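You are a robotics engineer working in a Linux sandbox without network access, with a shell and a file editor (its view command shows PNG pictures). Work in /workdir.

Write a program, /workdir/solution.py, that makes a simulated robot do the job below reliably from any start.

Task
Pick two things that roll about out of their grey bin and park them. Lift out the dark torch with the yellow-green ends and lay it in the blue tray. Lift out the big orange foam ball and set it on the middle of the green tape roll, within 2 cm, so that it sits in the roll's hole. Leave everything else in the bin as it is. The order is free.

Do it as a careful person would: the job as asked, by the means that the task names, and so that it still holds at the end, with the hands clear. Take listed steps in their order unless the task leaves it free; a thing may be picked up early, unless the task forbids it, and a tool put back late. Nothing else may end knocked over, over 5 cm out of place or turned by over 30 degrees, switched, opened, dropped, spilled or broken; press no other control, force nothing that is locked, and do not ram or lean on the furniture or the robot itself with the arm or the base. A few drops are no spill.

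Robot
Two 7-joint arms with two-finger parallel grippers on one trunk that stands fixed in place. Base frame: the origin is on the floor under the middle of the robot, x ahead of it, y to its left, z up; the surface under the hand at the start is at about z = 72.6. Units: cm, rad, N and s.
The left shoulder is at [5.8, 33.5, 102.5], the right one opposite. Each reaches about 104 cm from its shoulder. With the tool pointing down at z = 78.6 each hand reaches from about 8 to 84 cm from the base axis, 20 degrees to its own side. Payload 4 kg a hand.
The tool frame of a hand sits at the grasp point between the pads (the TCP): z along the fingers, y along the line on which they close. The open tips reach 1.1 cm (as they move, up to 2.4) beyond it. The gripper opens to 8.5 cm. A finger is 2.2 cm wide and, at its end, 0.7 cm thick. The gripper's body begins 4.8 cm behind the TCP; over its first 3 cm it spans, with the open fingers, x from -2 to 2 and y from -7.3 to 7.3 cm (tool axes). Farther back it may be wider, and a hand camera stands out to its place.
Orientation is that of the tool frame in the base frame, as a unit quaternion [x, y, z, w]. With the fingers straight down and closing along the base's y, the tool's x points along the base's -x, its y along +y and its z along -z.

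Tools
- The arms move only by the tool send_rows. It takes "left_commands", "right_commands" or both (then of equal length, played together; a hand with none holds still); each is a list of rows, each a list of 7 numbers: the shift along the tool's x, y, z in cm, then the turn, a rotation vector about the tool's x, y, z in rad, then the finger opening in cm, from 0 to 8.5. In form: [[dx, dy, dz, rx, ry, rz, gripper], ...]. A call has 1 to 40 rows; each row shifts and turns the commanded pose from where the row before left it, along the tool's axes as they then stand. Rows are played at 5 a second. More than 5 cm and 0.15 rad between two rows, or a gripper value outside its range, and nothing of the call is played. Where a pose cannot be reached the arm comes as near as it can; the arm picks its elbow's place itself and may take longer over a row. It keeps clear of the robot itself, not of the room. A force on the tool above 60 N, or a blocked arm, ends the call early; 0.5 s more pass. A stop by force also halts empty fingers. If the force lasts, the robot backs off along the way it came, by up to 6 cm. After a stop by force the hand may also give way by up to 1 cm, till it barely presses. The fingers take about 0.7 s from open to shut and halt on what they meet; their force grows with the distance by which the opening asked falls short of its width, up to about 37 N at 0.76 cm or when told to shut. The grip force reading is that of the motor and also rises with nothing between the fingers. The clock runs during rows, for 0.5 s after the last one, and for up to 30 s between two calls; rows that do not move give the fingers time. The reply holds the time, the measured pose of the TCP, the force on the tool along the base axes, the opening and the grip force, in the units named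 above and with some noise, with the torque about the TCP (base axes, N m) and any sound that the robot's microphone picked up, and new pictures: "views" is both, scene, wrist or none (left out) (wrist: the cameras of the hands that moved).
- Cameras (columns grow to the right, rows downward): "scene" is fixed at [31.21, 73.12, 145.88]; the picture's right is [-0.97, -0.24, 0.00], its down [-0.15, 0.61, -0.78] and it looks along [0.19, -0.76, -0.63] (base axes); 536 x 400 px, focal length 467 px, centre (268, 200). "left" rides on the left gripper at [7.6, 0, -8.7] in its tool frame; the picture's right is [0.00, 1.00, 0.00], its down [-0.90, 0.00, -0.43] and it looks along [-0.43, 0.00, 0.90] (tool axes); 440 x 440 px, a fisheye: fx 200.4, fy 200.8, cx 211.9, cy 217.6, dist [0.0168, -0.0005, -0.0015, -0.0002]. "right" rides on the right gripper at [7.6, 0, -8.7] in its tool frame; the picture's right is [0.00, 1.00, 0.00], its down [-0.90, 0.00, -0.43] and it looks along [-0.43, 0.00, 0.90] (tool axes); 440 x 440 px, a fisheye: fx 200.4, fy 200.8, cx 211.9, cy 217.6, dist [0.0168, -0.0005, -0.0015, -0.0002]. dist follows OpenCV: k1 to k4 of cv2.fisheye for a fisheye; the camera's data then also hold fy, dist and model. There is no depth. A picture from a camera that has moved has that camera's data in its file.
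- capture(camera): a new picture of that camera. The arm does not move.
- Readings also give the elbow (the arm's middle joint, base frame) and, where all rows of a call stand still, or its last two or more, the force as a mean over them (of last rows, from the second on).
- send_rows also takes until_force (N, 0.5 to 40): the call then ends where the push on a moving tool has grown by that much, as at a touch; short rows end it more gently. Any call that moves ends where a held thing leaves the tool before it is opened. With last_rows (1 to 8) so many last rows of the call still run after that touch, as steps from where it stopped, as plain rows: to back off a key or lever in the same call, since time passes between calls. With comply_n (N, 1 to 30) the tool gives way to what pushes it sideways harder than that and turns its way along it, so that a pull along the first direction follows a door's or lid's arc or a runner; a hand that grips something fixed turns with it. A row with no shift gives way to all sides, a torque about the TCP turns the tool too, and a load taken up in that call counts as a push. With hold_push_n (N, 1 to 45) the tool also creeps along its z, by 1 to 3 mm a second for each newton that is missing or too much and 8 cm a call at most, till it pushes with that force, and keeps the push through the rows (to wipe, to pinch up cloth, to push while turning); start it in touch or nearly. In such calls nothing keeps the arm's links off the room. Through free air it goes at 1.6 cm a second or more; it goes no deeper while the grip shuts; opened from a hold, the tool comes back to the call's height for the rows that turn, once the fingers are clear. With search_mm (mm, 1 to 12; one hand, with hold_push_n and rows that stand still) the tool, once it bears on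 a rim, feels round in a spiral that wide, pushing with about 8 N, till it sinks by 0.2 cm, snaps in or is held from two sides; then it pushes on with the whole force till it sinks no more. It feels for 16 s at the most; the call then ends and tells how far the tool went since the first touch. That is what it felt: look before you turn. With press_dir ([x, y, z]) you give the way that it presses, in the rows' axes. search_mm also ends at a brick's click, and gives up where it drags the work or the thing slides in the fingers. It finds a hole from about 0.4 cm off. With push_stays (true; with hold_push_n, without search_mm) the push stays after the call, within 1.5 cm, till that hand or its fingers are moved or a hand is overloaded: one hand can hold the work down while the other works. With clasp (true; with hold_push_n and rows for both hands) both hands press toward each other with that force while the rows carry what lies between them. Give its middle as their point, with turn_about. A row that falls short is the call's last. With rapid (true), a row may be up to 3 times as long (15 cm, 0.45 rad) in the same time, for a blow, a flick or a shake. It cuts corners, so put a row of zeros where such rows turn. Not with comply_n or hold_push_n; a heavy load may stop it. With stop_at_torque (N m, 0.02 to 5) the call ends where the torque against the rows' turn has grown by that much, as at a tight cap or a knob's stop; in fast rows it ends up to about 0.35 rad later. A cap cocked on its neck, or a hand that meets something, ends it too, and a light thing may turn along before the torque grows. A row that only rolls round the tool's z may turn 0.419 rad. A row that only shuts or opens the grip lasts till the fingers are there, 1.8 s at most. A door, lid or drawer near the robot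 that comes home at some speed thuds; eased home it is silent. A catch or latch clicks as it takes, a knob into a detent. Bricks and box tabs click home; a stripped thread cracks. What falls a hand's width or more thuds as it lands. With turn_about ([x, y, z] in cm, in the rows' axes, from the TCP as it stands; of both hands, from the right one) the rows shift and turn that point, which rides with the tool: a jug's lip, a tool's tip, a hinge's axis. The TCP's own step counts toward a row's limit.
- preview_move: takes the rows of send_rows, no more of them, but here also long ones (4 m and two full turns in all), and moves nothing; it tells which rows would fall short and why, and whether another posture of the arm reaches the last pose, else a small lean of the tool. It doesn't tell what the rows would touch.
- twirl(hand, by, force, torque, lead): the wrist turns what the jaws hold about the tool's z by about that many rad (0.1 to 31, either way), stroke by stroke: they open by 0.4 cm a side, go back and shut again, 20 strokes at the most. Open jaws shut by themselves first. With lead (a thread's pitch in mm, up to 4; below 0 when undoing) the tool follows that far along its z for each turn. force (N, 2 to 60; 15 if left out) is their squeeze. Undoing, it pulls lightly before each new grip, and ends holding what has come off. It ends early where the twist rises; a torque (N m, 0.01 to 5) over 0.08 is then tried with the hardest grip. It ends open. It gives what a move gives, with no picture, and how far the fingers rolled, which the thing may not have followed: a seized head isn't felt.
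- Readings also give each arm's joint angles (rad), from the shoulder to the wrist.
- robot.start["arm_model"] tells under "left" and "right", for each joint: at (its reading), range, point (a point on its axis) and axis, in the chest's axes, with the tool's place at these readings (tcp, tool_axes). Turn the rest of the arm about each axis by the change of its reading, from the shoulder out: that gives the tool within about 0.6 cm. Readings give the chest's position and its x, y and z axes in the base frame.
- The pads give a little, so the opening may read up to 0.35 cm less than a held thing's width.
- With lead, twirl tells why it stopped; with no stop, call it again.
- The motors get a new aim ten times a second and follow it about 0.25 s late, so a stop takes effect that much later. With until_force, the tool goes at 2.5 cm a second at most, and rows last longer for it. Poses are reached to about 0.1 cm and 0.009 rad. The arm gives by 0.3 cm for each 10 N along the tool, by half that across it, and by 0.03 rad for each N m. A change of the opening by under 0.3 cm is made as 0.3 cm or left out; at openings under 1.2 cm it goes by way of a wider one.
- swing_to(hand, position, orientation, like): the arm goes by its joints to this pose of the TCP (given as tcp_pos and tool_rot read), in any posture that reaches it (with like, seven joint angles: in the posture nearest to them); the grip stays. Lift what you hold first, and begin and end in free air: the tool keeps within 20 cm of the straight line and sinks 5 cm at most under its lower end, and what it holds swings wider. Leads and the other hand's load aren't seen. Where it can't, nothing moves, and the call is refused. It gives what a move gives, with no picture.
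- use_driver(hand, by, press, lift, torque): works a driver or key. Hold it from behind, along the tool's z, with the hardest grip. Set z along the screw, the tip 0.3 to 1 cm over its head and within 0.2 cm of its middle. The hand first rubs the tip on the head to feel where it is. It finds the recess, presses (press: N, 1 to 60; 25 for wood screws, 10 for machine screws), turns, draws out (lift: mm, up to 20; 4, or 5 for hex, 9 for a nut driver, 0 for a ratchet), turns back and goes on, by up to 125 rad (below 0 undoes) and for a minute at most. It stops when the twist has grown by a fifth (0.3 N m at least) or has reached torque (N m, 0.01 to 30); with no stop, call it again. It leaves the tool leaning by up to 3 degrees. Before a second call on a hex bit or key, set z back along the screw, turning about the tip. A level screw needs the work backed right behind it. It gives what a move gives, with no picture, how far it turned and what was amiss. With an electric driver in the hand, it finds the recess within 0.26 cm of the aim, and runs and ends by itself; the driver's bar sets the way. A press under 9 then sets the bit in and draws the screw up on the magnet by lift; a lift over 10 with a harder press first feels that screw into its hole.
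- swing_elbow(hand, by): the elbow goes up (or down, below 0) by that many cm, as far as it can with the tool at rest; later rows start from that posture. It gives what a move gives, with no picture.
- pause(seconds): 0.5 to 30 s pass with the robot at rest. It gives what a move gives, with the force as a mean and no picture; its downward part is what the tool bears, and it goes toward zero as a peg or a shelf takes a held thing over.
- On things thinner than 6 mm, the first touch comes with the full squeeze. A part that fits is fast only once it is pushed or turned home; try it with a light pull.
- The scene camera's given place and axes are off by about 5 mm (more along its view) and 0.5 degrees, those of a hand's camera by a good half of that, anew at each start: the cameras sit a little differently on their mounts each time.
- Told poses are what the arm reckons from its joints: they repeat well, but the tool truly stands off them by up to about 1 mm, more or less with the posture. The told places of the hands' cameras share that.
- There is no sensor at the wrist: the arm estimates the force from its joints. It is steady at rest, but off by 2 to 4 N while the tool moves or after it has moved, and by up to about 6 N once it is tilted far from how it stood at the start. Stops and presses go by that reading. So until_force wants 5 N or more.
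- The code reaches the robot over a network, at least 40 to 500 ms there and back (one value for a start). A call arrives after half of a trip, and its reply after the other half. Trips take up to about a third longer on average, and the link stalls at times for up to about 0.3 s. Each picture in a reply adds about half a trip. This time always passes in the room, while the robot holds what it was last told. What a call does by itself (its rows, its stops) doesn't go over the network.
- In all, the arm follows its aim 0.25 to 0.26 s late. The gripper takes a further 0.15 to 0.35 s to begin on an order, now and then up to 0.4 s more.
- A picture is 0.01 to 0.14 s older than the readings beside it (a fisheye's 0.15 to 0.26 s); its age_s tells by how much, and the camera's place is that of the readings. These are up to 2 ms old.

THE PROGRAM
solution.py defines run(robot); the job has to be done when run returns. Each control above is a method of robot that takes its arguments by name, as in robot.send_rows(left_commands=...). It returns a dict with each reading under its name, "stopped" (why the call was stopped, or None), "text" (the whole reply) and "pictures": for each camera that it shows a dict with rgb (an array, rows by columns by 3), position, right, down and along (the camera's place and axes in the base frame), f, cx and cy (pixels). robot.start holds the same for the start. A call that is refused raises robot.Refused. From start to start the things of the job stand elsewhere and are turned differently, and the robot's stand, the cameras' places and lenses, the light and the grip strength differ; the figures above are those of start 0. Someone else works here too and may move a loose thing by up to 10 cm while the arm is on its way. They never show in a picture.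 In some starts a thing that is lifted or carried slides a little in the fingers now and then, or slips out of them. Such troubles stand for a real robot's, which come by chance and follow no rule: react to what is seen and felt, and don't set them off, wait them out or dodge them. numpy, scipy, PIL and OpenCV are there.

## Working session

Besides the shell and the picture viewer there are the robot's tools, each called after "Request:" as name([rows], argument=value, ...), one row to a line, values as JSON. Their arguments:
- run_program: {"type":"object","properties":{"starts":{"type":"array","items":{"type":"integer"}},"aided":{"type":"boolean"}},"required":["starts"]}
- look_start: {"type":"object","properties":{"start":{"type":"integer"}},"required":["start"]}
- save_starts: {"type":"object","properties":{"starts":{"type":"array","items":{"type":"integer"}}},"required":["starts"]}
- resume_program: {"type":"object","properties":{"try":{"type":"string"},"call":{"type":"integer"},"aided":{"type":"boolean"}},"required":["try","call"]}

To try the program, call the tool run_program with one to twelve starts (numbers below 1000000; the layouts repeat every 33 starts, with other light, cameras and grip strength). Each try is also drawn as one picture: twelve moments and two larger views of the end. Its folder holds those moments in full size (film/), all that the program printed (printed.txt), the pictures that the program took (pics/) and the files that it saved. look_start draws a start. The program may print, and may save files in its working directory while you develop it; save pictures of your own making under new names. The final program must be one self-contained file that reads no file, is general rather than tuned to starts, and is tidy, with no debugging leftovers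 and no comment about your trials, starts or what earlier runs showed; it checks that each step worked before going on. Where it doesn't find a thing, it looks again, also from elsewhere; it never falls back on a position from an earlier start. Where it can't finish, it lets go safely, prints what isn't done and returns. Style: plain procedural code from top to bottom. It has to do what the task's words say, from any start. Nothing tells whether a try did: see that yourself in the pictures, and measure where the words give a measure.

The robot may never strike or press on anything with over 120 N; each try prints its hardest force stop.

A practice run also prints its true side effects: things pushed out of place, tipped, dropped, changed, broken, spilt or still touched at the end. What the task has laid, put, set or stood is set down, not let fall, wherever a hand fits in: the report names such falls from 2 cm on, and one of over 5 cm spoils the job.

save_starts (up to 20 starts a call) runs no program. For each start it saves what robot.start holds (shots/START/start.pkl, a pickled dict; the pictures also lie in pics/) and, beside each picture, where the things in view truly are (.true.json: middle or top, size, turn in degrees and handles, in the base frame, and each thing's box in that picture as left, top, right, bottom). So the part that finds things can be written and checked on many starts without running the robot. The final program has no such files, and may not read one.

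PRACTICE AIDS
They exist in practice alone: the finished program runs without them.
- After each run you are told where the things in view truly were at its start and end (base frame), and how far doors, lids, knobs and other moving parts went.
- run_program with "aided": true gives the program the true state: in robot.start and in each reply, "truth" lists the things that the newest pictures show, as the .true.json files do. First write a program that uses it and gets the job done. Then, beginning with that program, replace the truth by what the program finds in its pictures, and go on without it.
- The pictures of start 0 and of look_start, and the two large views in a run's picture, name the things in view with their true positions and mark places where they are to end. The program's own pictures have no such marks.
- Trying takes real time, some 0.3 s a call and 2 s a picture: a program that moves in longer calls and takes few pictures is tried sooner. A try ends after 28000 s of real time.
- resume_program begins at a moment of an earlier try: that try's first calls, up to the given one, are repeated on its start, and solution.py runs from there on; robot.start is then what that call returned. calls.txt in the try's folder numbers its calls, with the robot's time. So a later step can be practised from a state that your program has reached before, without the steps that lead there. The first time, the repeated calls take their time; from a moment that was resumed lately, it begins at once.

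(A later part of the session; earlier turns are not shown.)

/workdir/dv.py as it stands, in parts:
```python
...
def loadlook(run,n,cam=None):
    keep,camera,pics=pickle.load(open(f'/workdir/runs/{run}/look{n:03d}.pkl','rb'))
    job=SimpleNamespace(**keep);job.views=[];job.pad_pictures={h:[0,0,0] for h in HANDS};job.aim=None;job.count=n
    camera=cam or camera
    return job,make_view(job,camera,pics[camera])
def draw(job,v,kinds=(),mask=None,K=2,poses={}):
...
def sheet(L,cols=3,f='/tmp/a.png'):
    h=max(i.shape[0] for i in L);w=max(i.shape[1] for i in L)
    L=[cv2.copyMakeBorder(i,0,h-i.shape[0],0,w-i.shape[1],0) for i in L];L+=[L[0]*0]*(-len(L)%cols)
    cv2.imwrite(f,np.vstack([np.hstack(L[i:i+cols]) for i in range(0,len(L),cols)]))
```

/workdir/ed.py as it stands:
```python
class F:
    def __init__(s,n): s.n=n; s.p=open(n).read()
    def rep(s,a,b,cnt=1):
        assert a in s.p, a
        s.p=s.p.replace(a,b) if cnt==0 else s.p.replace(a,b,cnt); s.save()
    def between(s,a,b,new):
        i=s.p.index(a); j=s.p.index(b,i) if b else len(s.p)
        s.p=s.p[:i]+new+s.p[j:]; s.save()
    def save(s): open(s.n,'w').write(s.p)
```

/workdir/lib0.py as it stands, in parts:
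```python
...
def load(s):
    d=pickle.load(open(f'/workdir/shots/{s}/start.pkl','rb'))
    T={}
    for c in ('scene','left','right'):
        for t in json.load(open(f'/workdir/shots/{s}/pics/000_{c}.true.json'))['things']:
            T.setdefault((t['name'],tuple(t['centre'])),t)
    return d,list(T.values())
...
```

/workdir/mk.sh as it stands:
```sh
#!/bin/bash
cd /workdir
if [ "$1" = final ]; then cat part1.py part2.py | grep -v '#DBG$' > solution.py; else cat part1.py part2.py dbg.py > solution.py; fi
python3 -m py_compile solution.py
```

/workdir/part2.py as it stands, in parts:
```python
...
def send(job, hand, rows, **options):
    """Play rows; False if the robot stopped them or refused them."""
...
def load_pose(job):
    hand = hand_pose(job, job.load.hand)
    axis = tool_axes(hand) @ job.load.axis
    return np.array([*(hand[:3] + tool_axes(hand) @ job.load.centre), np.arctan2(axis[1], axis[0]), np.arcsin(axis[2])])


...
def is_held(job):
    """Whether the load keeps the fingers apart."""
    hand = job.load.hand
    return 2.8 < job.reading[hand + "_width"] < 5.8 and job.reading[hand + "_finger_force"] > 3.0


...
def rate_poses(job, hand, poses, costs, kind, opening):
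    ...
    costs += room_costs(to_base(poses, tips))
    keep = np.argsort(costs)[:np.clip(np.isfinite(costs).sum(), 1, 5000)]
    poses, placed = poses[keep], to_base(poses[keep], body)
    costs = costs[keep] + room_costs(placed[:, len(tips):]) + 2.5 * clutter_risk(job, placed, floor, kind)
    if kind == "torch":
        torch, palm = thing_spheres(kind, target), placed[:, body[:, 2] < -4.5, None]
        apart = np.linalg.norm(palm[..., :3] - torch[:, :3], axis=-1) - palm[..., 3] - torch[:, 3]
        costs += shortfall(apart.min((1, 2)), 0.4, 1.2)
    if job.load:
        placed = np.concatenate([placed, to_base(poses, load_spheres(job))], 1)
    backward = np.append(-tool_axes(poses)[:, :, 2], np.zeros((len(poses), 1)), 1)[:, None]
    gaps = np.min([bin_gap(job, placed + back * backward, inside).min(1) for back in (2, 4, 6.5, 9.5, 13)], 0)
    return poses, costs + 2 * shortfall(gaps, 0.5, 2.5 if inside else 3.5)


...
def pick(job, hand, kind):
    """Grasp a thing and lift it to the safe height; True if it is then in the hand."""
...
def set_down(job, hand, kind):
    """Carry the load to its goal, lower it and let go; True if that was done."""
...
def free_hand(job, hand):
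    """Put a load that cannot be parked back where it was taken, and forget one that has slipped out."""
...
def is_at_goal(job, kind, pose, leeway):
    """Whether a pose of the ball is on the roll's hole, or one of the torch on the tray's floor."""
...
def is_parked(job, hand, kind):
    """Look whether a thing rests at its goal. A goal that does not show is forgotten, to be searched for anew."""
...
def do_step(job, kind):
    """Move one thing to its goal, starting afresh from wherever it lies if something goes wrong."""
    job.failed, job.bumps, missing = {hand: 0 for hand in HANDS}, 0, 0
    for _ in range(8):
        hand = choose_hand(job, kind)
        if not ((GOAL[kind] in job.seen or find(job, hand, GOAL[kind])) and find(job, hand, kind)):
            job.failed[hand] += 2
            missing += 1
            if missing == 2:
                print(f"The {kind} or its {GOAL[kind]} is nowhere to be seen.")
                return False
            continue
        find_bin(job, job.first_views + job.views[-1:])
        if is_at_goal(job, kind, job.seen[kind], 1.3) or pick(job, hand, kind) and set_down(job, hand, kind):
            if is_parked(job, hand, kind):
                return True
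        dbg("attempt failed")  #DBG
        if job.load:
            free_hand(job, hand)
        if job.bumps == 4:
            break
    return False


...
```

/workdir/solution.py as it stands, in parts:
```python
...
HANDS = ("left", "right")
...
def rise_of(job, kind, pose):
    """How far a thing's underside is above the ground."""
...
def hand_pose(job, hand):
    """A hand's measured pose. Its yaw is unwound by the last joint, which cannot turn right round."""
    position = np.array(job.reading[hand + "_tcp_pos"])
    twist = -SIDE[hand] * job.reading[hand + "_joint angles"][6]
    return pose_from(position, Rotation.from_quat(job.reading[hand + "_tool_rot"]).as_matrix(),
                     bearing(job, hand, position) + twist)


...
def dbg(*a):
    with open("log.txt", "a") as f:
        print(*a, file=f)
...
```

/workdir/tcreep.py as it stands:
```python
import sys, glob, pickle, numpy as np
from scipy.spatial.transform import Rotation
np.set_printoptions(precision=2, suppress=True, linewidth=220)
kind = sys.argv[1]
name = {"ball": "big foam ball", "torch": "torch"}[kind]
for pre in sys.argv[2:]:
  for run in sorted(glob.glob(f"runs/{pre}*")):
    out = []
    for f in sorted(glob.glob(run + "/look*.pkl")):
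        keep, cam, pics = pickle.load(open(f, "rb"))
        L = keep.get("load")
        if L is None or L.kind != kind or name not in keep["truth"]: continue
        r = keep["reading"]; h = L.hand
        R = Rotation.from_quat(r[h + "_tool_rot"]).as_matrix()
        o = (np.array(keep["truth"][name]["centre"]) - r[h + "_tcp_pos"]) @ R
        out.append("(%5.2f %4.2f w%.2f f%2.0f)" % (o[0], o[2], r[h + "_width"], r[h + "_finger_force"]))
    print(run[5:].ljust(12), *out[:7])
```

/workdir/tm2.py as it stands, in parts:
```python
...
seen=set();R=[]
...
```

```bash
cd /workdir; grep -vE "mount|button|bin \[" runs/016_start168/log.txt | cut -c1-170 | sed -n 8,75p; python3 tcreep.py ball 016 2>&1 | tail -14
```

```text
   plan torch [71.96 18.07 76.23 -0.01 -0.14 -0.07] cost 0.38 opening 6.0 reach 63.5
t18 l [ 62.51  17.77 102.94  -0.     0.    -0.13] F [1.0, -1.4, -0.5] w 6.04 0.0
t20 l [69.6  18.29 92.94 -0.01 -0.14 -0.07] F [-1.6, -3.2, -0.5] w 6.04 0.1
   #2 left torch [71.09 18.05 75.31 -0.07  0.04] (1.0, 1.0, 1.0) truth [70.7, 18.0, 75.3] -4.0
   plan torch [71.95 17.99 76.24 -0.01 -0.14 -0.07] cost 0.36 opening 6.0 reach 63.6
t26 l [71.21 18.01 81.73 -0.01 -0.14 -0.07] F [0.2, -1.1, 0.8] w 6.04 0.2
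   #3 left torch [71.06 17.99 75.32 -0.07  0.04] (1.0, 1.0, 1.0) truth [70.7, 18.0, 75.3] -4.0
t30 l [71.9  17.94 76.25 -0.01 -0.14 -0.07] F [0.0, -0.3, 0.7] w 6.04 0.0
   #4 left torch [71.03 17.95 75.3  -0.07  0.04] (0.95, 0.77, 1.0) truth [70.7, 18.0, 75.3] -4.0
t33 l [71.9  17.89 76.3  -0.01 -0.14 -0.07] F [-2.0, -0.2, 4.6] w 3.64 39.9
   in hand [ 0.01 -0.02 -0.    0.    0.01] 0.81 0.9 pose [71.04 17.94 75.3  -0.07  0.05] truth [70.7, 18.0, 75.3] -4.0
t35 l [72.01 17.97 80.55 -0.01 -0.15 -0.07] F [0.4, -1.7, 1.0] w 2.04 0.0 stopped in row 7 (left hand): the held thing left the tool; the commanded pose is now the measur
   move left to [71.92 17.94 80.75 -0.01 -0.14 -0.07] miss [ 0.09  0.03 -0.2  -0.   -0.01 -0.  ]
attempt failed
t37 l [70.21 18.12 93.07 -0.01 -0.15 -0.07] F [-0.6, -0.1, 0.2] w 2.04 0.0
t39 l [ 63.09  18.03 102.99  -0.     0.    -0.13] F [-0.8, -1.0, -0.4] w 2.04 0.1
   #6 left torch [71.31 18.19 75.3  -0.02  0.04] (1.0, 1.0, 1.0) truth [70.7, 18.1, 75.3] -1.0
   plan torch [72.18 18.18 76.23 -0.   -0.14 -0.02] cost 0.40 opening 6.0 reach 63.7
t42 l [ 63.11  18.01 102.95  -0.     0.    -0.13] F [-0.8, -1.2, -0.5] w 6.04 0.0
t44 l [69.85 18.2  93.05 -0.   -0.14 -0.02] F [0.7, -2.1, -0.2] w 6.04 0.1
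   #7 left torch [71.1  18.23 75.31 -0.02  0.04] (1.0, 1.0, 1.0) truth [70.7, 18.1, 75.3] -1.0
   plan torch [71.97 18.21 76.24 -0.   -0.14 -0.02] cost 0.41 opening 6.0 reach 63.6
t50 l [71.14 18.33 81.61 -0.   -0.14 -0.02] F [0.8, -1.7, 0.3] w 6.04 0.0
   #8 left torch [71.05 18.17 75.32 -0.02  0.04] (1.0, 1.0, 1.0) truth [70.7, 18.1, 75.3] -1.0
t54 l [71.92 18.02 76.31 -0.   -0.14 -0.02] F [0.7, -2.6, -1.0] w 6.04 0.1
   #9 left torch [71.07 18.12 75.31 -0.01  0.04] (0.95, 0.89, 1.0) truth [70.7, 18.1, 75.3] -1.0
t58 l [71.95 18.1  76.27 -0.   -0.13 -0.02] F [-0.1, -1.7, -0.5] w 3.64 40.1
   in hand [-0.01 -0.04 -0.04 -0.   -0.  ] 0.84 0.9 pose [71.06 18.08 75.27 -0.02  0.04] truth [70.7, 18.1, 75.3] -1.0
t60 l [71.87 18.13 80.84 -0.01 -0.14 -0.03] F [-1.5, -0.8, 0.2] w 2.56 0.0 stopped in row 8 (left hand): the held thing left the tool; the commanded pose is now the measu
attempt failed
t62 l [70.19 18.24 93.01 -0.01 -0.14 -0.02] F [-0.1, -4.2, -0.9] w 2.0 0.1
t64 l [ 62.97  18.13 103.03   0.    -0.    -0.13] F [1.0, -1.6, 0.4] w 2.0 0.1
   #11 left torch [70.9  20.99 75.3  -0.01  0.04] (1.0, 1.0, 1.0) truth [70.4, 20.8, 75.3] 0.0
   plan torch [70.07 20.24 76.67  0.49 -0.15 -0.02] cost 8.95 opening 4.6 reach 65.7
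t67 l [ 63.    18.13 103.01   0.    -0.    -0.13] F [0.9, -1.7, 0.4] w 4.6 0.1
t69 l [67.42 11.5  92.99  0.48 -0.14 -0.03] F [-0.5, -1.8, 1.8] w 4.6 0.0
   #12 left torch [70.9  21.04 75.31  0.01  0.04] (1.0, 1.0, 1.0) truth [70.4, 20.8, 75.3] 0.0
   plan torch [70.09 20.28 76.68  0.49 -0.13 -0.  ] cost 9.19 opening 4.6 reach 66.0
t77 l [69.38 17.73 81.44  0.49 -0.14 -0.  ] F [0.3, -2.2, 1.4] w 4.6 0.1
   #13 left torch [70.8  20.91 75.31  0.01  0.04] (1.0, 1.0, 1.0) truth [70.4, 20.8, 75.3] 0.0
t81 l [69.98 20.16 76.77  0.49 -0.14  0.  ] F [0.1, -2.8, 2.7] w 4.6 0.0
   #14 left torch [70.76 20.85 75.33  0.01  0.04] (1.0, 1.0, 1.0) truth [70.4, 20.8, 75.3] 0.0
t84 l [70.   20.1  76.79  0.49 -0.13 -0.  ] F [-1.2, -3.0, 3.7] w 3.68 39.5
   in hand [ 0.02 -0.02  0.01 -0.01 -0.01] 1.0 1.0 pose [70.78 20.87 75.37  0.    0.03] truth [70.4, 20.8, 75.3] 0.0
t87 l [69.98 20.23 81.03  0.49 -0.13 -0.  ] F [0.1, -3.1, -2.1] w 3.68 38.9
   move left to [69.99 20.15 81.19  0.49 -0.13 -0.  ] miss [-0.01  0.08 -0.16  0.    0.    0.  ]
   in hand [ 0.01 -0.    0.01 -0.01  0.  ] 1.0 1.0 pose [70.76 21.01 79.62  0.    0.03] truth [70.4, 21.0, 79.6] 0.0
t90 l [67.55 11.41 93.11  0.49 -0.13 -0.  ] F [-1.6, -1.5, -0.5] w 3.64 38.2
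   in hand [-0.01 -0.04  0.03  0.   -0.01] 1.0 1.0 pose [68.33 12.14 91.73  0.01  0.03] truth [68.0, 12.1, 91.7] 0.0
   plan tray [35.01 20.3  76.13 -0.2   0.06 -1.04] cost 0.15 opening 6.0 reach 31.7
t94 l [36.01 23.77 92.96 -0.2   0.05 -1.04] F [0.1, -1.7, -1.9] w 3.64 38.2
   in hand [-0.11 -0.11 -0.05 -0.01 -0.06] 0.92 1.0 pose [36.1  22.84 91.37 -1.06 -0.02] truth [36.0, 23.3, 91.5] -60.0
   #18 left tray [35.61 19.35 76.   -1.22  0.  ] (0.77, 1.0, 1.0) truth [35.4, 19.6, 74.0] 20.0
   plan tray [35.34 20.29 76.15 -0.25  0.02 -1.03] cost 0.29 opening 6.0 reach 30.7
t100 l [35.49 21.86 82.37 -0.26  0.03 -1.03] F [1.6, -0.6, -0.8] w 3.64 38.2
   in hand [-0.11 -0.01  0.01 -0.   -0.01] 0.95 1.0 pose [35.65 20.91 80.83 -1.04  0.04] truth [35.6, 21.3, 80.9] -59.0
   #19 left tray [35.53 19.4  76.   -1.22  0.  ] (0.66, 1.0, 1.0) truth [35.4, 19.6, 74.0] 20.0
t106 l [35.23 20.43 76.41 -0.26  0.02 -1.03] F [0.1, 0.1, -1.2] w 3.64 38.6 stopped in row 23 (left hand): the force on the tool changed by as much as was asked; the comm
   move left to [35.28 20.3  75.36 -0.25  0.02 -1.03] miss [-0.05  0.13  1.05 -0.    0.   -0.  ]
   touch at 0.25260455659207537
   in hand [-0.18 -0.13 -0.04 -0.   -0.02] 0.89 1.0 pose [35.29 19.4  74.81 -1.04  0.01] truth [35.3, 19.8, 75.0] -60.0
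   #20 left tray [35.39 19.41 76.   -1.22  0.  ] (0.62, 1.0, 1.0) truth [35.4, 19.6, 74.0] 20.0
t109 l [35.32 20.46 76.39 -0.26  0.03 -1.03] F [-0.1, -0.3, 0.4] w 6.04 0.0
t111 l [35.41 21.68 81.27 -0.26  0.03 -1.03] F [0.3, -1.5, 0.8] w 6.04 0.1
t113 l [35.76 24.81 93.04 -0.26  0.03 -1.03] F [0.5, -2.5, 0.4] w 6.04 0.0
t116 l [29.97 19.39 93.9   0.   -0.   -0.26] F [1.2, -1.3, -0.5] w 6.04 0.0
   #21 left torch [35.83 19.72 74.61 -1.05  0.04] (1.0, 1.0, 1.0) truth [35.5, 19.9, 74.7] -60.0
   #21 left tray [35.67 19.63 76.   -1.22  0.  ] (1.0, 1.0, 1.0) truth [35.4, 19.6, 74.0] 20.0
016_start142 (-0.07 0.57 w4.59 f20) (-0.04 0.60 w4.59 f20) ( 0.04 0.58 w4.59 f20) (-0.08 0.58 w4.59 f20) (-0.03 0.53 w4.59 f19) ( 0.03 0.61 w4.59 f21)
016_start165 (-0.10 1.09 w4.67 f19) (-0.57 0.97 w4.56 f22) (-0.60 1.03 w4.56 f23) (-0.60 0.98 w4.56 f22) (-0.56 0.91 w4.56 f23) (-0.60 0.94 w4.56 f22) (-1.11 1.03 w4.56 f22)
016_start166 ( 0.23 0.57 w4.51 f22) ( 0.25 0.55 w4.51 f23) ( 0.21 0.51 w4.51 f22) ( 0.22 0.58 w4.51 f23) ( 0.18 0.60 w4.51 f23) ( 0.24 0.61 w4.51 f22)
016_start168 (-0.03 0.54 w4.60 f22) (-0.02 0.48 w4.56 f21) (-0.08 0.53 w4.56 f21) (-0.32 0.62 w4.56 f22) (-0.31 0.63 w4.56 f21) (-0.37 0.66 w4.56 f22)
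016_start170 (-0.06 1.22 w4.60 f21) (-0.11 1.12 w4.60 f21) (-0.10 1.17 w4.60 f21) (-0.07 1.17 w4.55 f21) (-0.13 1.11 w4.55 f22) (-0.11 1.16 w4.55 f21)
016_start172 ( 0.15 1.52 w4.76 f18) ( 0.05 1.64 w4.69 f18) ( 0.11 1.58 w4.69 f18) ( 0.09 1.63 w4.69 f18) ( 0.12 1.61 w4.69 f18) ( 0.08 1.56 w4.69 f17)
016_start174 ( 0.15 1.10 w4.91 f16) (-0.19 1.13 w4.72 f16) (-0.52 1.18 w4.72 f17) (-2.10 1.41 w4.52 f14) (-2.12 1.46 w4.52 f14) (-2.09 1.37 w4.52 f14)
016_start177 ( 0.11 0.48 w5.08 f15) ( 0.08 0.51 w4.72 f16) ( 0.05 0.53 w4.72 f16) ( 0.05 0.45 w4.72 f15) ( 0.11 0.42 w4.72 f16) ( 0.00 0.43 w4.72 f16)
016_start179 (-0.00 0.98 w4.73 f17) ( 0.08 0.99 w4.63 f20) ( 0.04 1.03 w4.63 f19) ( 0.08 0.94 w4.63 f19) ( 0.05 0.96 w4.63 f19) ( 0.10 0.95 w4.63 f19)
016_start181 (-0.07 0.47 w4.52 f24) (-0.05 0.55 w4.52 f22) (-0.13 0.57 w4.52 f23) (-0.09 0.53 w4.52 f23) (-0.12 0.50 w4.52 f23) (-0.08 0.50 w4.52 f22)
016_start184 ( 0.18 0.52 w4.52 f24) ( 0.24 0.56 w4.55 f21) ( 0.23 0.59 w4.55 f20) (-0.46 0.40 w4.55 f21) (-0.46 0.51 w4.55 f21) (-0.78 0.46 w4.55 f21)
016_start186 ( 0.10 0.49 w4.62 f22) ( 0.07 0.49 w4.62 f19) ( 0.02 0.51 w4.62 f18) ( 0.00 0.48 w4.62 f18) ( 0.02 0.47 w4.62 f18) ( 0.04 0.49 w4.62 f18)
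```

```bash
cd /workdir; grep -vE "mount|button|bin \[" runs/016_start165/log.txt | cut -c1-170 | sed -n 28,120p
```

```text
t58 l [34.49 12.4  82.65 -0.06 -0.14 -0.43] F [-0.1, 0.1, -2.1] w 3.59 33.5
   in hand [-0.03 -0.03 -0.    0.   -0.  ] 1.0 0.92 pose [33.69 12.72 81.06 -0.42  0.04] truth [33.4, 12.9, 81.2] -25.0
   #9 left tray [34.5  12.27 76.   -0.25  0.  ] (0.62, 1.0, 1.0) truth [34.3, 12.3, 74.0] -105.0
t64 l [35.21 11.88 76.95 -0.06 -0.14 -0.43] F [0.0, 0.2, -3.8] w 3.59 33.6 stopped in row 23 (left hand): the force on the tool changed by as much as was asked; the comma
   move left to [35.28 11.92 75.39 -0.06 -0.14 -0.42] miss [-0.07 -0.04  1.56  0.   -0.   -0.  ]
   touch at 0.7613880449940922
   in hand [-0.11  0.   -0.21  0.    0.03] 1.0 1.0 pose [34.31 12.24 75.15 -0.43  0.07] truth [34.0, 12.4, 75.3] -25.0
   #10 left tray [34.46 12.26 76.   -0.25  0.  ] (0.57, 1.0, 1.0) truth [34.3, 12.3, 74.0] -105.0
t68 l [35.22 11.93 76.96 -0.06 -0.14 -0.43] F [-0.2, 1.3, -2.6] w 6.05 0.0
t70 l [34.5  12.22 81.88 -0.06 -0.14 -0.43] F [-1.3, 0.3, -0.9] w 6.05 0.0
t72 l [32.79 12.96 92.97 -0.06 -0.14 -0.43] F [-0.5, 0.1, -0.5] w 6.05 0.0
t75 l [30.02 12.23 94.01  0.01 -0.   -0.35] F [-0.6, 0.1, -0.7] w 6.05 0.1
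   #11 left torch [34.54 12.14 74.61 -0.43  0.04] (1.0, 1.0, 1.0) truth [34.1, 12.1, 74.7] -25.0
   #11 left tray [34.57 12.43 76.   -0.25  0.  ] (0.98, 1.0, 1.0) truth [34.3, 12.3, 74.0] -105.0
t80 l [ 38.05  55.05 101.68  -0.01   0.     0.3 ] F [-0.4, -0.2, -1.7] w 6.05 0.1
   move left to [ 38.   55.  102.    0.   -0.    0.3] miss [ 0.05  0.05 -0.32 -0.01  0.   -0.  ]
t85 r [ 73.86 -18.24 102.94   0.06  -0.29   0.1 ] F [-0.9, -0.7, 0.1] w 8.53 0.1
   #12 right ball [ 83.95 -18.12  76.3    0.     0.  ] (1.0, 1.0, 1.0) truth [83.9, -18.1, 76.3] -6.0
   plan ball [ 83.52 -18.03  76.81  -0.08  -0.4    0.94] cost 1.28 opening 8.5 reach 67.8
t90 r [ 76.74 -16.7   93.    -0.08  -0.4    0.94] F [-0.7, 0.7, -0.8] w 8.53 0.1
   #13 right ball [ 83.93 -18.05  76.3    0.     0.  ] (1.0, 1.0, 1.0) truth [83.9, -18.1, 76.3] -6.0
   plan ball [ 83.5  -17.97  76.81  -0.08  -0.4    0.94] cost 1.26 opening 8.5 reach 67.8
t99 r [ 81.36 -17.51  81.89  -0.07  -0.4    0.94] F [-1.4, 1.5, 1.4] w 8.53 0.2
   #14 right ball [ 84.   -18.04  76.3    0.     0.  ] (1.0, 1.0, 1.0) truth [83.9, -18.1, 76.3] -6.0
t103 r [ 83.55 -17.92  76.74  -0.08  -0.4    0.94] F [-1.5, -1.3, 2.5] w 8.53 0.0
   #15 right ball [ 84.05 -17.98  76.3    0.     0.  ] (1.0, 1.0, 1.0) truth [83.9, -18.1, 76.3] -6.0
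t107 r [ 83.55 -17.94  76.72  -0.08  -0.4    0.94] F [-1.4, -0.7, 1.7] w 4.67 18.7
   in hand [ 0.2  -0.26 -0.7   0.    0.  ] 0.7 0.96 pose [ 84.08 -18.1   75.51   0.74  -0.4 ] truth [83.9, -18.1, 75.7] -6.0
t110 r [ 83.63 -17.95  81.38  -0.08  -0.4    0.94] F [-1.6, 0.2, -1.1] w 4.56 22.2
   in hand [-0.29 -0.44 -0.05  0.    0.  ] 0.72 1.0 pose [ 83.84 -18.52  80.11   0.75  -0.4 ] truth [83.7, -18.5, 80.4] -6.0
t113 r [ 76.65 -16.66  92.96  -0.07  -0.4    0.94] F [-0.9, 0.1, -0.6] w 4.56 22.7
   in hand [-0.02 -0.03 -0.01  0.    0.  ] 0.72 1.0 pose [ 76.83 -17.24  91.66   0.75  -0.39] truth [76.7, -17.2, 91.9] -6.0
   plan roll [43.08 -9.75 78.1  -0.   -0.08  0.07] cost 0.05 opening 8.5 reach 42.2
t119 r [41.93 -9.63 93.02  0.   -0.08  0.06] F [0.3, 0.2, -0.7] w 4.56 22.5
   in hand [-0.02  0.03  0.11  0.    0.  ] 0.7 0.93 pose [41.42 -9.63 91.78  0.06 -0.53] truth [41.4, -9.6, 92.0] -55.0
   #19 right roll [42.71 -9.64 73.9   0.    0.  ] (1.0, 0.98, 1.0) truth [42.6, -9.7, 72.9] -45.0
   plan roll [43.22 -9.6  78.   -0.   -0.08  0.07] cost 0.07 opening 8.5 reach 42.4
t126 r [42.68 -9.61 83.95 -0.   -0.08  0.06] F [-1.1, -0.7, 1.0] w 4.56 22.8
   in hand [-0.    0.05 -0.13  0.    0.  ] 0.7 0.93 pose [42.18 -9.6  82.58  0.06 -0.52] truth [42.2, -9.6, 83.0] -54.0
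   #20 right roll [42.62 -9.64 73.9   0.    0.  ] (0.54, 0.97, 1.0) truth [42.6, -9.7, 72.9] -45.0
t132 r [43.22 -9.6  77.98  0.   -0.08  0.07] F [0.8, -0.3, 0.0] w 4.56 21.6
   touch at -0.14286922984139494
   in hand [-1.53 -0.07 -1.14  0.    0.  ] 0.65 0.62 pose [41.18 -9.71 75.48  0.07 -0.53] truth [42.7, -9.7, 77.0] -54.0
   #21 right roll None  truth [42.6, -9.7, 72.9] -45.0
t136 r [42.03 -9.54 92.98  0.   -0.08  0.07] F [-1.4, 0.9, -0.9] w 4.56 22.3
   plan roll [44.22 -9.49 79.55 -0.   -0.24  0.07] cost 0.12 opening 8.5 reach 39.5
t142 r [42.73 -9.56 85.36 -0.   -0.24  0.07] F [-0.5, 1.1, 0.1] w 4.56 22.3
   in hand [0.81 0.11 1.1  0.   0.  ] 0.72 0.97 pose [41.93 -9.61 83.66  0.06 -0.37] truth [41.9, -9.6, 84.1] -52.0
   #22 right roll [42.68 -9.64 73.9   0.    0.  ] (0.46, 1.0, 1.0) truth [42.6, -9.7, 72.9] -45.0
   plan roll [43.48 -9.56 78.46 -0.   -0.24  0.07] cost 0.12 opening 8.5 reach 38.6
t147 r [39.98 -9.59 92.97 -0.   -0.24  0.07] F [-0.1, 0.9, 0.1] w 4.56 22.5
   in hand [0.01 0.05 0.21 0.   0.  ] 0.72 0.93 pose [39.19 -9.62 91.49  0.06 -0.37] truth [39.2, -9.6, 91.6] -52.0
   #23 right roll [42.74 -9.64 73.9   0.    0.  ] (1.0, 1.0, 1.0) truth [42.6, -9.7, 72.9] -45.0
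   plan roll [43.53 -9.56 78.24 -0.   -0.24  0.07] cost 0.12 opening 8.5 reach 38.6
t154 r [42.02 -9.56 84.02  0.01 -0.24  0.07] F [-1.3, 0.8, 0.9] w 4.56 22.3
   in hand [-0.02  0.04 -0.19  0.    0.  ] 0.72 0.97 pose [41.21 -9.59 82.35  0.06 -0.37] truth [41.2, -9.6, 82.7] -52.0
   #24 right roll [42.68 -9.65 73.9   0.    0.  ] (0.52, 1.0, 1.0) truth [42.6, -9.7, 72.9] -45.0
t161 r [43.52 -9.51 78.25 -0.   -0.24  0.07] F [-0.9, 0.7, 0.0] w 4.56 22.3
   touch at -0.17661688591428515
   in hand [0.05 0.01 0.05 0.   0.  ] 0.72 0.97 pose [42.76 -9.59 76.63  0.06 -0.37] truth [42.7, -9.6, 76.9] -52.0
   #25 right roll None  truth [42.6, -9.7, 72.9] -45.0
t164 r [43.53 -9.51 78.26 -0.   -0.24  0.07] F [-0.9, 0.7, 0.6] w 8.53 0.0
t167 r [42.36 -9.48 83.13 -0.   -0.24  0.07] F [-1.3, -1.1, -0.1] w 8.53 0.0
t169 r [39.93 -9.5  92.98 -0.   -0.24  0.07] F [0.3, -0.3, -0.7] w 8.53 0.1
t172 r [ 38.6  -27.62  94.05   0.    -0.     0.07] F [-0.3, 1.0, 0.1] w 8.53 0.0
   #26 right ball [42.77 -9.82 76.76  0.    0.  ] (1.0, 1.0, 1.0) truth [42.6, -9.6, 76.7] -51.0
t176 r [ 38.08 -54.95 102.06  -0.01   0.    -0.3 ] F [-0.4, 0.9, 0.9] w 8.53 0.0
t180 l [29.9  12.47 93.81  0.01  0.01 -0.35] F [-0.1, 0.0, -2.1] w 6.05 0.3
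   move left to [30.   12.43 94.   -0.   -0.   -0.35] miss [-0.1   0.04 -0.19  0.01  0.01  0.  ]
   #27 left torch [34.55 12.14 74.61 -0.43  0.04] (1.0, 1.0, 1.0) truth [34.1, 12.1, 74.7] -25.0
   #27 left tray [34.57 12.41 76.   -0.25  0.  ] (0.98, 1.0, 1.0) truth [34.3, 12.3, 74.0] -105.0
t185 l [ 38.05  55.09 101.92  -0.    -0.01   0.3 ] F [-0.6, 0.3, -4.1] w 6.05 0.1
```

```bash
cd /workdir; cat > t.py <<'EOF'
from dv import *
L=[]
for n in (20,21,25):
    job,v=loadlook('016_start165',n)
    im=draw(job,v,['ball'],'ball',K=3)
    L.append(im[250:1000,250:1000])
sheet(L,3)
EOF
python3 t.py; grep -h "in hand" runs/016*/log.txt runs/011*/log.txt runs/010*/log.txt | awk -F']' '{print $2}' | awk '{print $2}' | sort -n | uniq -c | head -20
```

```text
      1 0.62
      1 0.67
      1 0.68
      1 0.69
      1 0.71
      1 0.72
      1 0.76
      1 0.77
      1 0.79
      3 0.82
      2 0.83
      7 0.85
     12 0.86
      8 0.88
     21 0.89
      5 0.9
     11 0.91
      6 0.92
     24 0.93
      9 0.94
```

View /tmp/a.png

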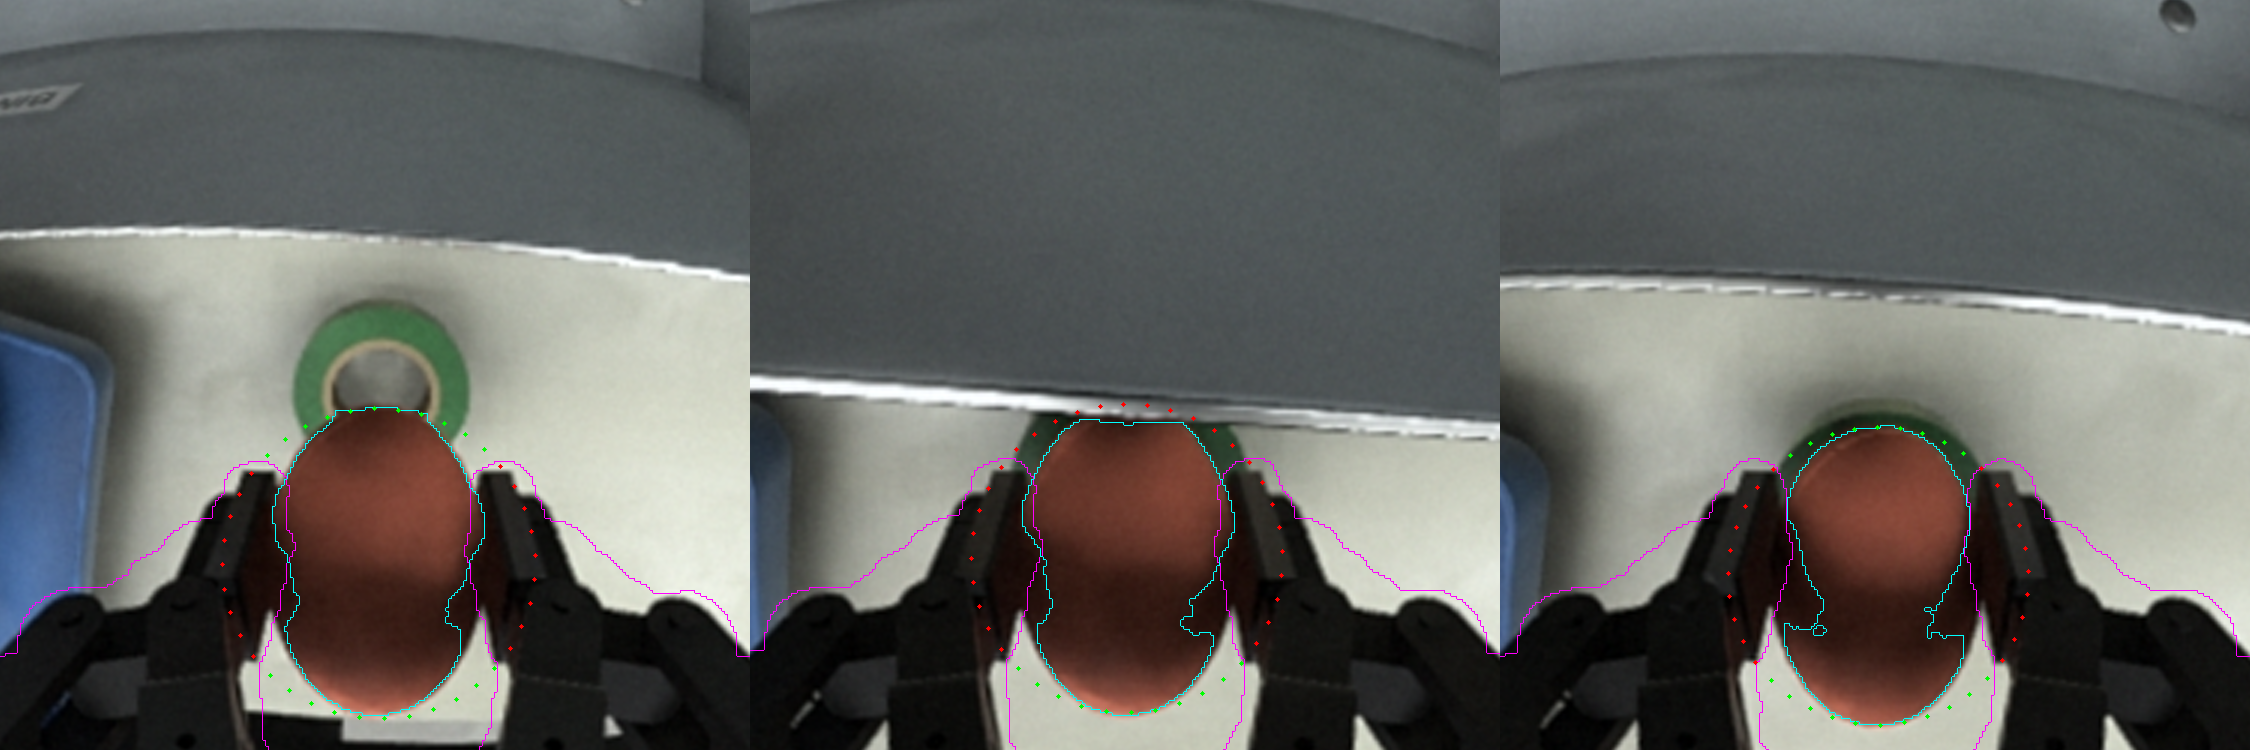

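```bash
cd /workdir; cat > t.py <<'EOF'
import re,glob,numpy as np
np.set_printoptions(precision=2,suppress=True)
R=[]
for g in sorted(glob.glob('runs/01[0126]*/log.txt')):
    for l in open(g):
        m=re.match(r'\s+in hand \[(.*?)\] (\S+) (\S+) pose \[(.*?)\] truth \[(.*?)\]',l)
        if m:
            d=np.array(m[1].split(),float);p=np.array(m[4].split(),float);t=np.array(m[5].split(','),float)
            R.append((g[5:-8],float(m[2]),float(m[3]),d[:3],p[:3]-t))
for r in R:
    if r[2]<0.84 or np.linalg.norm(r[4])>0.95: print(*r)
print(len(R))
EOF
python3 t.py
```

```text
010_start22 0.86 0.72 [-0.16  0.13 -0.13] [-0.14  0.3  -0.41]
011_start49 0.45 0.83 [0.08 0.08 0.01] [ 0.27  0.04 -0.31]
012_start66 0.7 0.75 [ 0.14  0.12 -0.55] [ 0.05 -0.04 -0.15]
012_start68 0.68 0.81 [ 0.19 -0.02 -0.8 ] [ 0.17 -0.01 -0.49]
012_start68 0.7 0.79 [-0.01  0.03  0.  ] [ 0.19  0.01 -0.46]
016_start142 0.89 0.67 [-0.03 -0.15 -0.24] [-0.1  -0.18 -0.56]
016_start165 0.65 0.62 [-1.53 -0.07 -1.14] [-1.52 -0.01 -1.52]
016_start166 0.92 0.76 [-0.06  0.17 -0.04] [ 0.06 -0.12 -0.26]
016_start166 0.7 0.82 [ 0.1  -0.01  0.06] [ 0.05 -0.07 -0.34]
016_start177 0.78 0.79 [-0.35 -0.07 -0.03] [-0.14 -0.26 -0.3 ]
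016_start177 0.7 0.82 [ 0.14  0.05 -0.66] [ 0.06  0.01 -0.26]
016_start177 0.7 0.82 [-0.03  0.02 -0.05] [ 0.03 -0.02 -0.27]
016_start179 0.81 0.83 [-0.36  0.18 -0.07] [-0.36 -0.01 -0.29]
016_start181 0.81 0.77 [-0.08 -0.01 -0.2 ] [ 0.37 -0.15 -0.2 ]
016_start181 0.78 0.69 [-0.25 -0.17 -0.02] [-0.1  -0.5  -0.24]
016_start181 0.76 0.71 [-0.28 -0.08  0.05] [-0.13 -0.38 -0.25]
016_start181 0.92 0.68 [-0.26 -0.06 -0.29] [-0.15 -0.35 -0.56]
533
```

```bash
cd /workdir; sed -n 260,330p runs/015_start142/log.txt | cut -c1-210; cat faults2.py; grep -h "left the tool" runs/0{07,08,09,10,11,13,14,15,16}*/log.txt | cut -c1-70
```

```text
t395 l [68.03 17.84 77.19 -0.01 -0.03 -0.18] F [0.0, -0.6, -0.4] w 6.03 0.1
   #58 left torch [66.96 17.96 76.12 -0.17  0.01] (0.92, 1.0, 0.85) truth [65.6, 17.9, 75.3] -10.0
t398 l [67.94 17.85 77.27 -0.01 -0.03 -0.18] F [-1.5, 0.3, 2.5] w 3.72 42.4
   in hand [-0.04  0.28  0.01  0.01  0.01] 0.73 0.96 pose [66.93 18.31 76.13 -0.17  0.02] truth [65.5, 18.2, 75.3] -9.0
t401 l [68.12 17.76 81.61 -0.   -0.04 -0.18] F [0.6, -1.4, -4.5] w 3.69 41.2
   in hand [ 0.08  0.37  0.07 -0.01 -0.  ] 0.7 0.96 pose [67.14 18.33 80.54 -0.19  0.02] truth [65.7, 18.2, 79.7] -10.0
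t403 l [67.75 17.87 87.97 -0.01 -0.04 -0.18] F [-0.1, -0.8, -1.4] w 2.04 0.0 stopped in row 4 (left hand): the held thing left the tool; the commanded pose is now the measured one
   move left to [67.45 17.92 93.   -0.01 -0.04 -0.18] miss [ 0.3  -0.05 -5.03 -0.    0.    0.  ]
attempt failed
t404 l [67.57 17.94 92.99 -0.01 -0.04 -0.18] F [1.9, -1.5, -2.8] w 2.04 0.0
t407 l [ 58.69  18.08 102.98   0.    -0.    -0.14] F [0.8, -0.5, -1.5] w 2.04 0.1
   #61 left torch [63.98  7.18 75.3  -0.37  0.04] (1.0, 1.0, 1.0) truth [62.7, 7.4, 75.3] -21.0
   bin [70.63  0.97 84.5   0.02  0.  ] (0.47, 0.59, 1.0)
   button -0.30000000000000004 -0.002332306
   plan torch [63.39  7.41 76.18 -0.01 -0.04 -0.37] cost 1.25 opening 6.0 reach 61.8
t410 l [ 58.69  18.08 103.01   0.    -0.    -0.14] F [0.9, -0.6, -1.3] w 6.03 0.0
t412 l [62.79  7.6  92.98 -0.02 -0.04 -0.37] F [-0.3, 0.7, -1.4] w 6.03 0.1
   #62 left torch [63.99  7.24 75.31 -0.37  0.04] (1.0, 0.86, 1.0) truth [62.7, 7.4, 75.3] -21.0
   button -0.65 -0.007781385
   plan torch [63.4   7.47 76.19 -0.01 -0.04 -0.37] cost 1.20 opening 6.0 reach 61.8
t419 l [63.15  7.54 81.67 -0.02 -0.04 -0.37] F [0.6, -1.9, -0.5] w 6.03 0.0
   #63 left torch [64.24  7.21 76.27 -0.37  0.04] (1.0, 1.0, 0.85) truth [62.7, 7.4, 75.3] -21.0
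t423 l [63.67  7.46 77.16 -0.01 -0.04 -0.37] F [-0.1, -0.3, 0.6] w 6.03 0.0
   #64 left torch [64.22  7.22 76.23 -0.37  0.04] (1.0, 1.0, 0.85) truth [62.7, 7.4, 75.3] -21.0
t426 l [63.69  7.43 77.22 -0.01 -0.04 -0.37] F [-2.4, 0.4, 4.2] w 3.81 42.6 heard: click
   in hand [ 0.1   0.25 -0.01 -0.    0.  ] 0.89 1.0 pose [64.32  7.48 76.22 -0.37  0.04] truth [62.8, 7.7, 75.3] -22.0
t429 l [63.72  7.5  81.57 -0.02 -0.03 -0.37] F [-0.2, -0.4, -3.6] w 3.81 41.9
   in hand [ 0.07  0.29 -0.1  -0.01 -0.  ] 0.89 1.0 pose [64.32  7.58 80.47 -0.37  0.03] truth [62.8, 7.8, 79.6] -21.0
t432 l [63.02  7.56 93.04 -0.01 -0.03 -0.37] F [0.8, -0.3, -4.0] w 3.81 41.1
   in hand [-0.01  0.36 -0.04 -0.02  0.03] 0.86 1.0 pose [63.5   7.73 91.9  -0.38  0.06] truth [62.0, 7.9, 91.1] -22.0
   plan tray [31.66 37.35 75.73  0.06  0.14  1.28] cost 0.35 opening 6.0 reach 30.3
t437 l [34.08 36.32 92.82  0.06  0.13  1.28] F [2.3, -0.9, -2.7] w 3.81 41.6
   move left to [34.07 36.31 93.    0.06  0.14  1.28] miss [ 0.01  0.01 -0.18 -0.   -0.01 -0.  ]
   in hand [-0.45 -0.46  0.01 -0.03  0.02] 0.86 1.0 pose [33.57 36.26 91.69  1.25  0.06] truth [33.4, 35.1, 90.9] 71.0
   #68 left tray [31.43 37.77 76.    1.45  0.  ] (0.77, 0.65, 1.0) truth [31.0, 36.6, 74.0] -7.0
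   plan tray [31.67 37.94 75.76  0.03  0.15  1.28] cost 0.35 opening 6.0 reach 30.7
t443 l [32.57 37.69 82.22  0.03  0.15  1.28] F [0.7, 0.3, -1.1] w 3.81 41.5
   in hand [-0.28  0.03  0.03 -0.03 -0.01] 0.86 1.0 pose [32.05 37.55 81.09  1.25  0.03] truth [31.9, 36.4, 80.4] 72.0
   #69 left tray [31.66 37.83 76.    1.45  0.  ] (0.66, 0.7, 1.0) truth [31.0, 36.6, 74.0] -7.0
t449 l [32.11 38.07 76.59  0.03  0.15  1.28] F [1.4, -0.6, 1.3] w 3.81 41.3 stopped in row 21 (left hand): the force on the tool changed by as much as was asked; the commanded pose now lies on the row's line, a
   move left to [31.91 38.05 74.98  0.03  0.15  1.28] miss [ 0.2   0.02  1.61 -0.    0.    0.  ]
   touch at 0.814950438082775
   in hand [-0.45  0.    0.11 -0.04 -0.05] 0.84 0.94 pose [31.4  37.85 75.52  1.24 -0.02] truth [31.4, 36.8, 74.8] 72.0
   #70 left tray [31.88 37.91 76.    1.45  0.  ] (0.61, 0.74, 1.0) truth [31.0, 36.6, 74.0] -7.0
t452 l [32.08 38.07 76.6   0.04  0.14  1.28] F [0.8, 1.0, -1.6] w 6.0 0.0
t454 l [32.76 37.92 81.55  0.04  0.14  1.28] F [1.1, 0.8, -1.4] w 6.0 0.1
t456 l [34.45 37.4  92.94  0.04  0.14  1.28] F [0.2, -0.7, -2.2] w 6.0 0.3
t460 l [30.05 37.86 94.02 -0.    0.    0.1 ] F [1.8, -0.2, -1.1] w 6.0 0.0
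   #71 left torch [32.32 37.48 74.61  1.25  0.04] (1.0, 0.95, 1.0) truth [31.3, 36.8, 74.7] 72.0
   #71 left tray None  truth [31.0, 36.6, 74.0] -7.0
t463 l [29.93 51.94 94.04  0.   -0.    0.33] F [0.9, -0.8, -0.6] w 6.0 0.0
   #72 left torch [32.09 37.03 74.62  1.25  0.04] (1.0, 0.78, 1.0) truth [31.3, 36.8, 74.7] 72.0
   #72 left tray [29.32 34.   76.   -0.12  0.  ] (0.73, 0.71, 1.0) truth [31.0, 36.6, 74.0] -7.0
attempt failed
t467 l [ 30.02  36.95 103.01   0.     0.     0.08] F [1.9, 1.9, -0.8] w 6.0 0.1
   #73 left torch [32.36 37.42 74.6   1.25  0.04] (1.0, 0.97, 1.0) truth [31.3, 36.8, 74.7] 72.0
   bin [70.81  0.58 84.5   0.    0.  ] (0.38, 0.5, 1.0)
   button -0.8 -0.00792513
   plan torch [32.21 36.97 75.47 -0.15  0.05  1.25] cost 5.33 opening 6.0 reach 29.3
t472 l [33.1  39.69 92.99 -0.16  0.05  1.25] F [0.6, -1.3, -1.0] w 6.0 0.1
   #74 left torch [31.37 37.92 74.62  1.25  0.04] (1.0, 0.89, 1.0) truth [31.3, 36.8, 74.7] 72.0
   button -0.7000000000000001 -0.0015381261
   plan torch [31.22 37.47 75.49 -0.15  0.05  1.25] cost 5.57 opening 6.0 reach 28.6
t480 l [31.55 38.34 80.91 -0.15  0.05  1.25] F [2.1, 0.4, 0.3] w 6.0 0.0
   #75 left torch [31.34 37.85 74.87  1.25  0.  ] (1.0, 1.0, 0.85) truth [31.3, 36.8, 74.7] 72.0
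t484 l [31.12 37.39 75.74 -0.16  0.05  1.25] F [0.6, 0.1, 0.6] w 6.0 0.0
   #76 left torch [31.27 37.57 74.76  1.25  0.02] (1.0, 0.92, 0.85) truth [31.3, 36.8, 74.7] 72.0
t487 l [31.22 37.4  75.76 -0.15  0.05  1.25] F [1.0, -0.5, 4.1] w 3.69 43.0
   in hand [-0.22  0.54  0.42 -0.02 -0.01] 0.86 0.97 pose [31.05 38.11 75.18  1.23  0.01] truth [31.0, 36.9, 74.7] 72.0
t490 l [31.39 38.07 80.11 -0.15  0.05  1.25] F [1.0, -0.5, -3.5] w 3.69 42.8
   in hand [-0.31  0.18  0.03 -0.01  0.01] 0.86 1.0 pose [31.27 38.85 79.56  1.24  0.02] truth [31.2, 37.6, 79.1] 72.0


# ---- practice-only fault injection: open the fingers once on the way up with the torch
FAULT = SimpleNamespace(fired=False, rng=None)
_run, _move, _do_step = run, move, do_step
def run(robot):
    FAULT.rng = np.random.default_rng(int(robot.start["pictures"]["scene"]["rgb"].sum()))
    _run(robot)
def do_step(job, kind):
    return kind == "torch" and _do_step(job, kind)
def move(job, hand, poses, *a, **k):
    if job.load and job.load.hand == hand and not FAULT.fired and poses[-1][2] > 90:
        FAULT.fired = True
        here = hand_pose(job, hand)
        share = FAULT.rng.uniform(0.45, 1.0)
        _move(job, hand, [here + share * (poses[-1] - here)], *a, **k)
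        dbg("FAULT drop from", hand_pose(job, hand)[2] - job.load.taken_at[2])
        keep = job.opening[hand]
        send(job, hand, [[0.0] * 6 + [float(FAULT.rng.uniform(4.2, 6.0))]] * 3 + [[0.0] * 6 + [keep]] * 3)
        return False
    return _move(job, hand, poses, *a, **k)
t34 l [65.46 17.83 80.9   0.07 -0.05 -0.07] F [0.5, -0.3, -1.0] w 2.04
t36 l [69.72 17.98 88.73 -0.   -0.04 -0.06] F [1.4, 0.9, 2.1] w 2.05 0
t61 l [65.9  18.13 81.05  0.01 -0.07  0.1 ] F [0.8, 0.1, 1.2] w 2.13 0
t34 l [65.57 23.16 80.31  0.    0.06 -0.07] F [-3.1, 0.0, -2.2] w 2.01
t85 l [60.66 17.94 80.17  0.   -0.04 -0.01] F [-2.0, 0.0, -3.0] w 2.04
t43 l [64.58 12.97 92.4   0.   -0.04 -0.07] F [0.9, -1.1, -0.7] w 1.6 
t73 l [44.52  8.22 92.99  0.1  -0.01 -0.91] F [0.1, 1.5, -1.8] w 2.6 0
t100 l [56.   21.33 93.02 -0.04  0.44 -0.89] F [0.1, 0.8, -2.7] w 2.6 
t34 l [66.89 23.08 80.45  0.   -0.05 -0.08] F [-2.1, -0.7, -1.3] w 2.3
t59 l [67.03 22.99 80.69 -0.01 -0.04 -0.07] F [-1.4, 1.0, -3.4] w 2.55
t66 l [62.73 18.96 80.98  0.22  0.04 -0.05] F [-0.9, -1.6, 0.3] w 2.04
t66 l [66.62 14.31 80.68  0.02 -0.04  0.35] F [-0.1, -1.8, -0.2] w 2.5
t68 l [67.26 16.59 80.65 -0.   -0.05 -0.  ] F [1.0, 1.6, -1.3] w 2.6 0
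t38 l [66.7  18.18 87.63 -0.01 -0.05 -0.07] F [1.2, 2.4, 0.4] w 2.44 1
t74 l [65.4   6.12 80.62 -0.   -0.04  0.02] F [-1.5, 1.3, -1.9] w 1.97
t103 l [64.74  6.   80.54  0.   -0.04  0.01] F [-1.7, 2.5, -0.3] w 2.0
t403 l [67.75 17.87 87.97 -0.01 -0.04 -0.18] F [-0.1, -0.8, -1.4] w 2.
t35 l [72.01 17.97 80.55 -0.01 -0.15 -0.07] F [0.4, -1.7, 1.0] w 2.04 
t60 l [71.87 18.13 80.84 -0.01 -0.14 -0.03] F [-1.5, -0.8, 0.2] w 2.56
```

```bash
cd /workdir; cat > e.py <<'EOF'
from ed import F
f=F('part2.py')
f.rep('''    """Move one thing to its goal, starting afresh from wherever it lies if something goes wrong."""
    job.failed, job.bumps, missing = {hand: 0 for hand in HANDS}, 0, 0
''','''    """Move one thing to its goal, starting afresh from wherever it lies if something goes wrong.

    A thing that has fallen is taken up and set down again, even if it landed at its goal.
    """
    job.failed, job.bumps, missing, fell = {hand: 0 for hand in HANDS}, 0, 0, False
''')
f.rep('''        if is_at_goal(job, kind, job.seen[kind], 1.3) or pick(job, hand, kind) and set_down(job, hand, kind):
            if is_parked(job, hand, kind):
                return True
''','''        in_place = is_at_goal(job, kind, job.seen[kind], 1.3) and not fell
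        if (in_place or pick(job, hand, kind) and set_down(job, hand, kind)) and is_parked(job, hand, kind):
            return True
''')
f.rep('''        if job.load:
            free_hand(job, hand)
        if job.bumps''','''        fell = job.load and not is_held(job) and rise_of(job, kind, load_pose(job)) > 1.5
        if job.load:
            free_hand(job, hand)
        if job.bumps''')
EOF
python3 e.py; cat > faults3.py <<'EOF'


# ---- practice-only fault injection: open the fingers once over the tray
FAULT = SimpleNamespace(fired=False, rng=None)
_run, _move, _do_step = run, move, do_step
def run(robot):
    FAULT.rng = np.random.default_rng(int(robot.start["pictures"]["scene"]["rgb"].sum()))
    _run(robot)
def do_step(job, kind):
    return kind == "torch" and _do_step(job, kind)
def move(job, hand, poses, *a, **k):
    if job.load and job.load.hand == hand and not FAULT.fired and k.get("until_force") == 12:
        FAULT.fired = True
        here = hand_pose(job, hand)
        share = FAULT.rng.uniform(0.0, 1.0)
        _move(job, hand, [here + share * (poses[-1] - here)], *a, **k)
        dbg("FAULT drop from", load_pose(job)[2] - 74.7)
        keep = job.opening[hand]
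        send(job, hand, [[0.0] * 6 + [float(FAULT.rng.uniform(4.2, 6.0))]] * 3 + [[0.0] * 6 + [keep]] * 3)
        return False
    return _move(job, hand, poses, *a, **k)
EOF
./mk.sh; cat faults3.py >> solution.py
```

```text
(no output)
```

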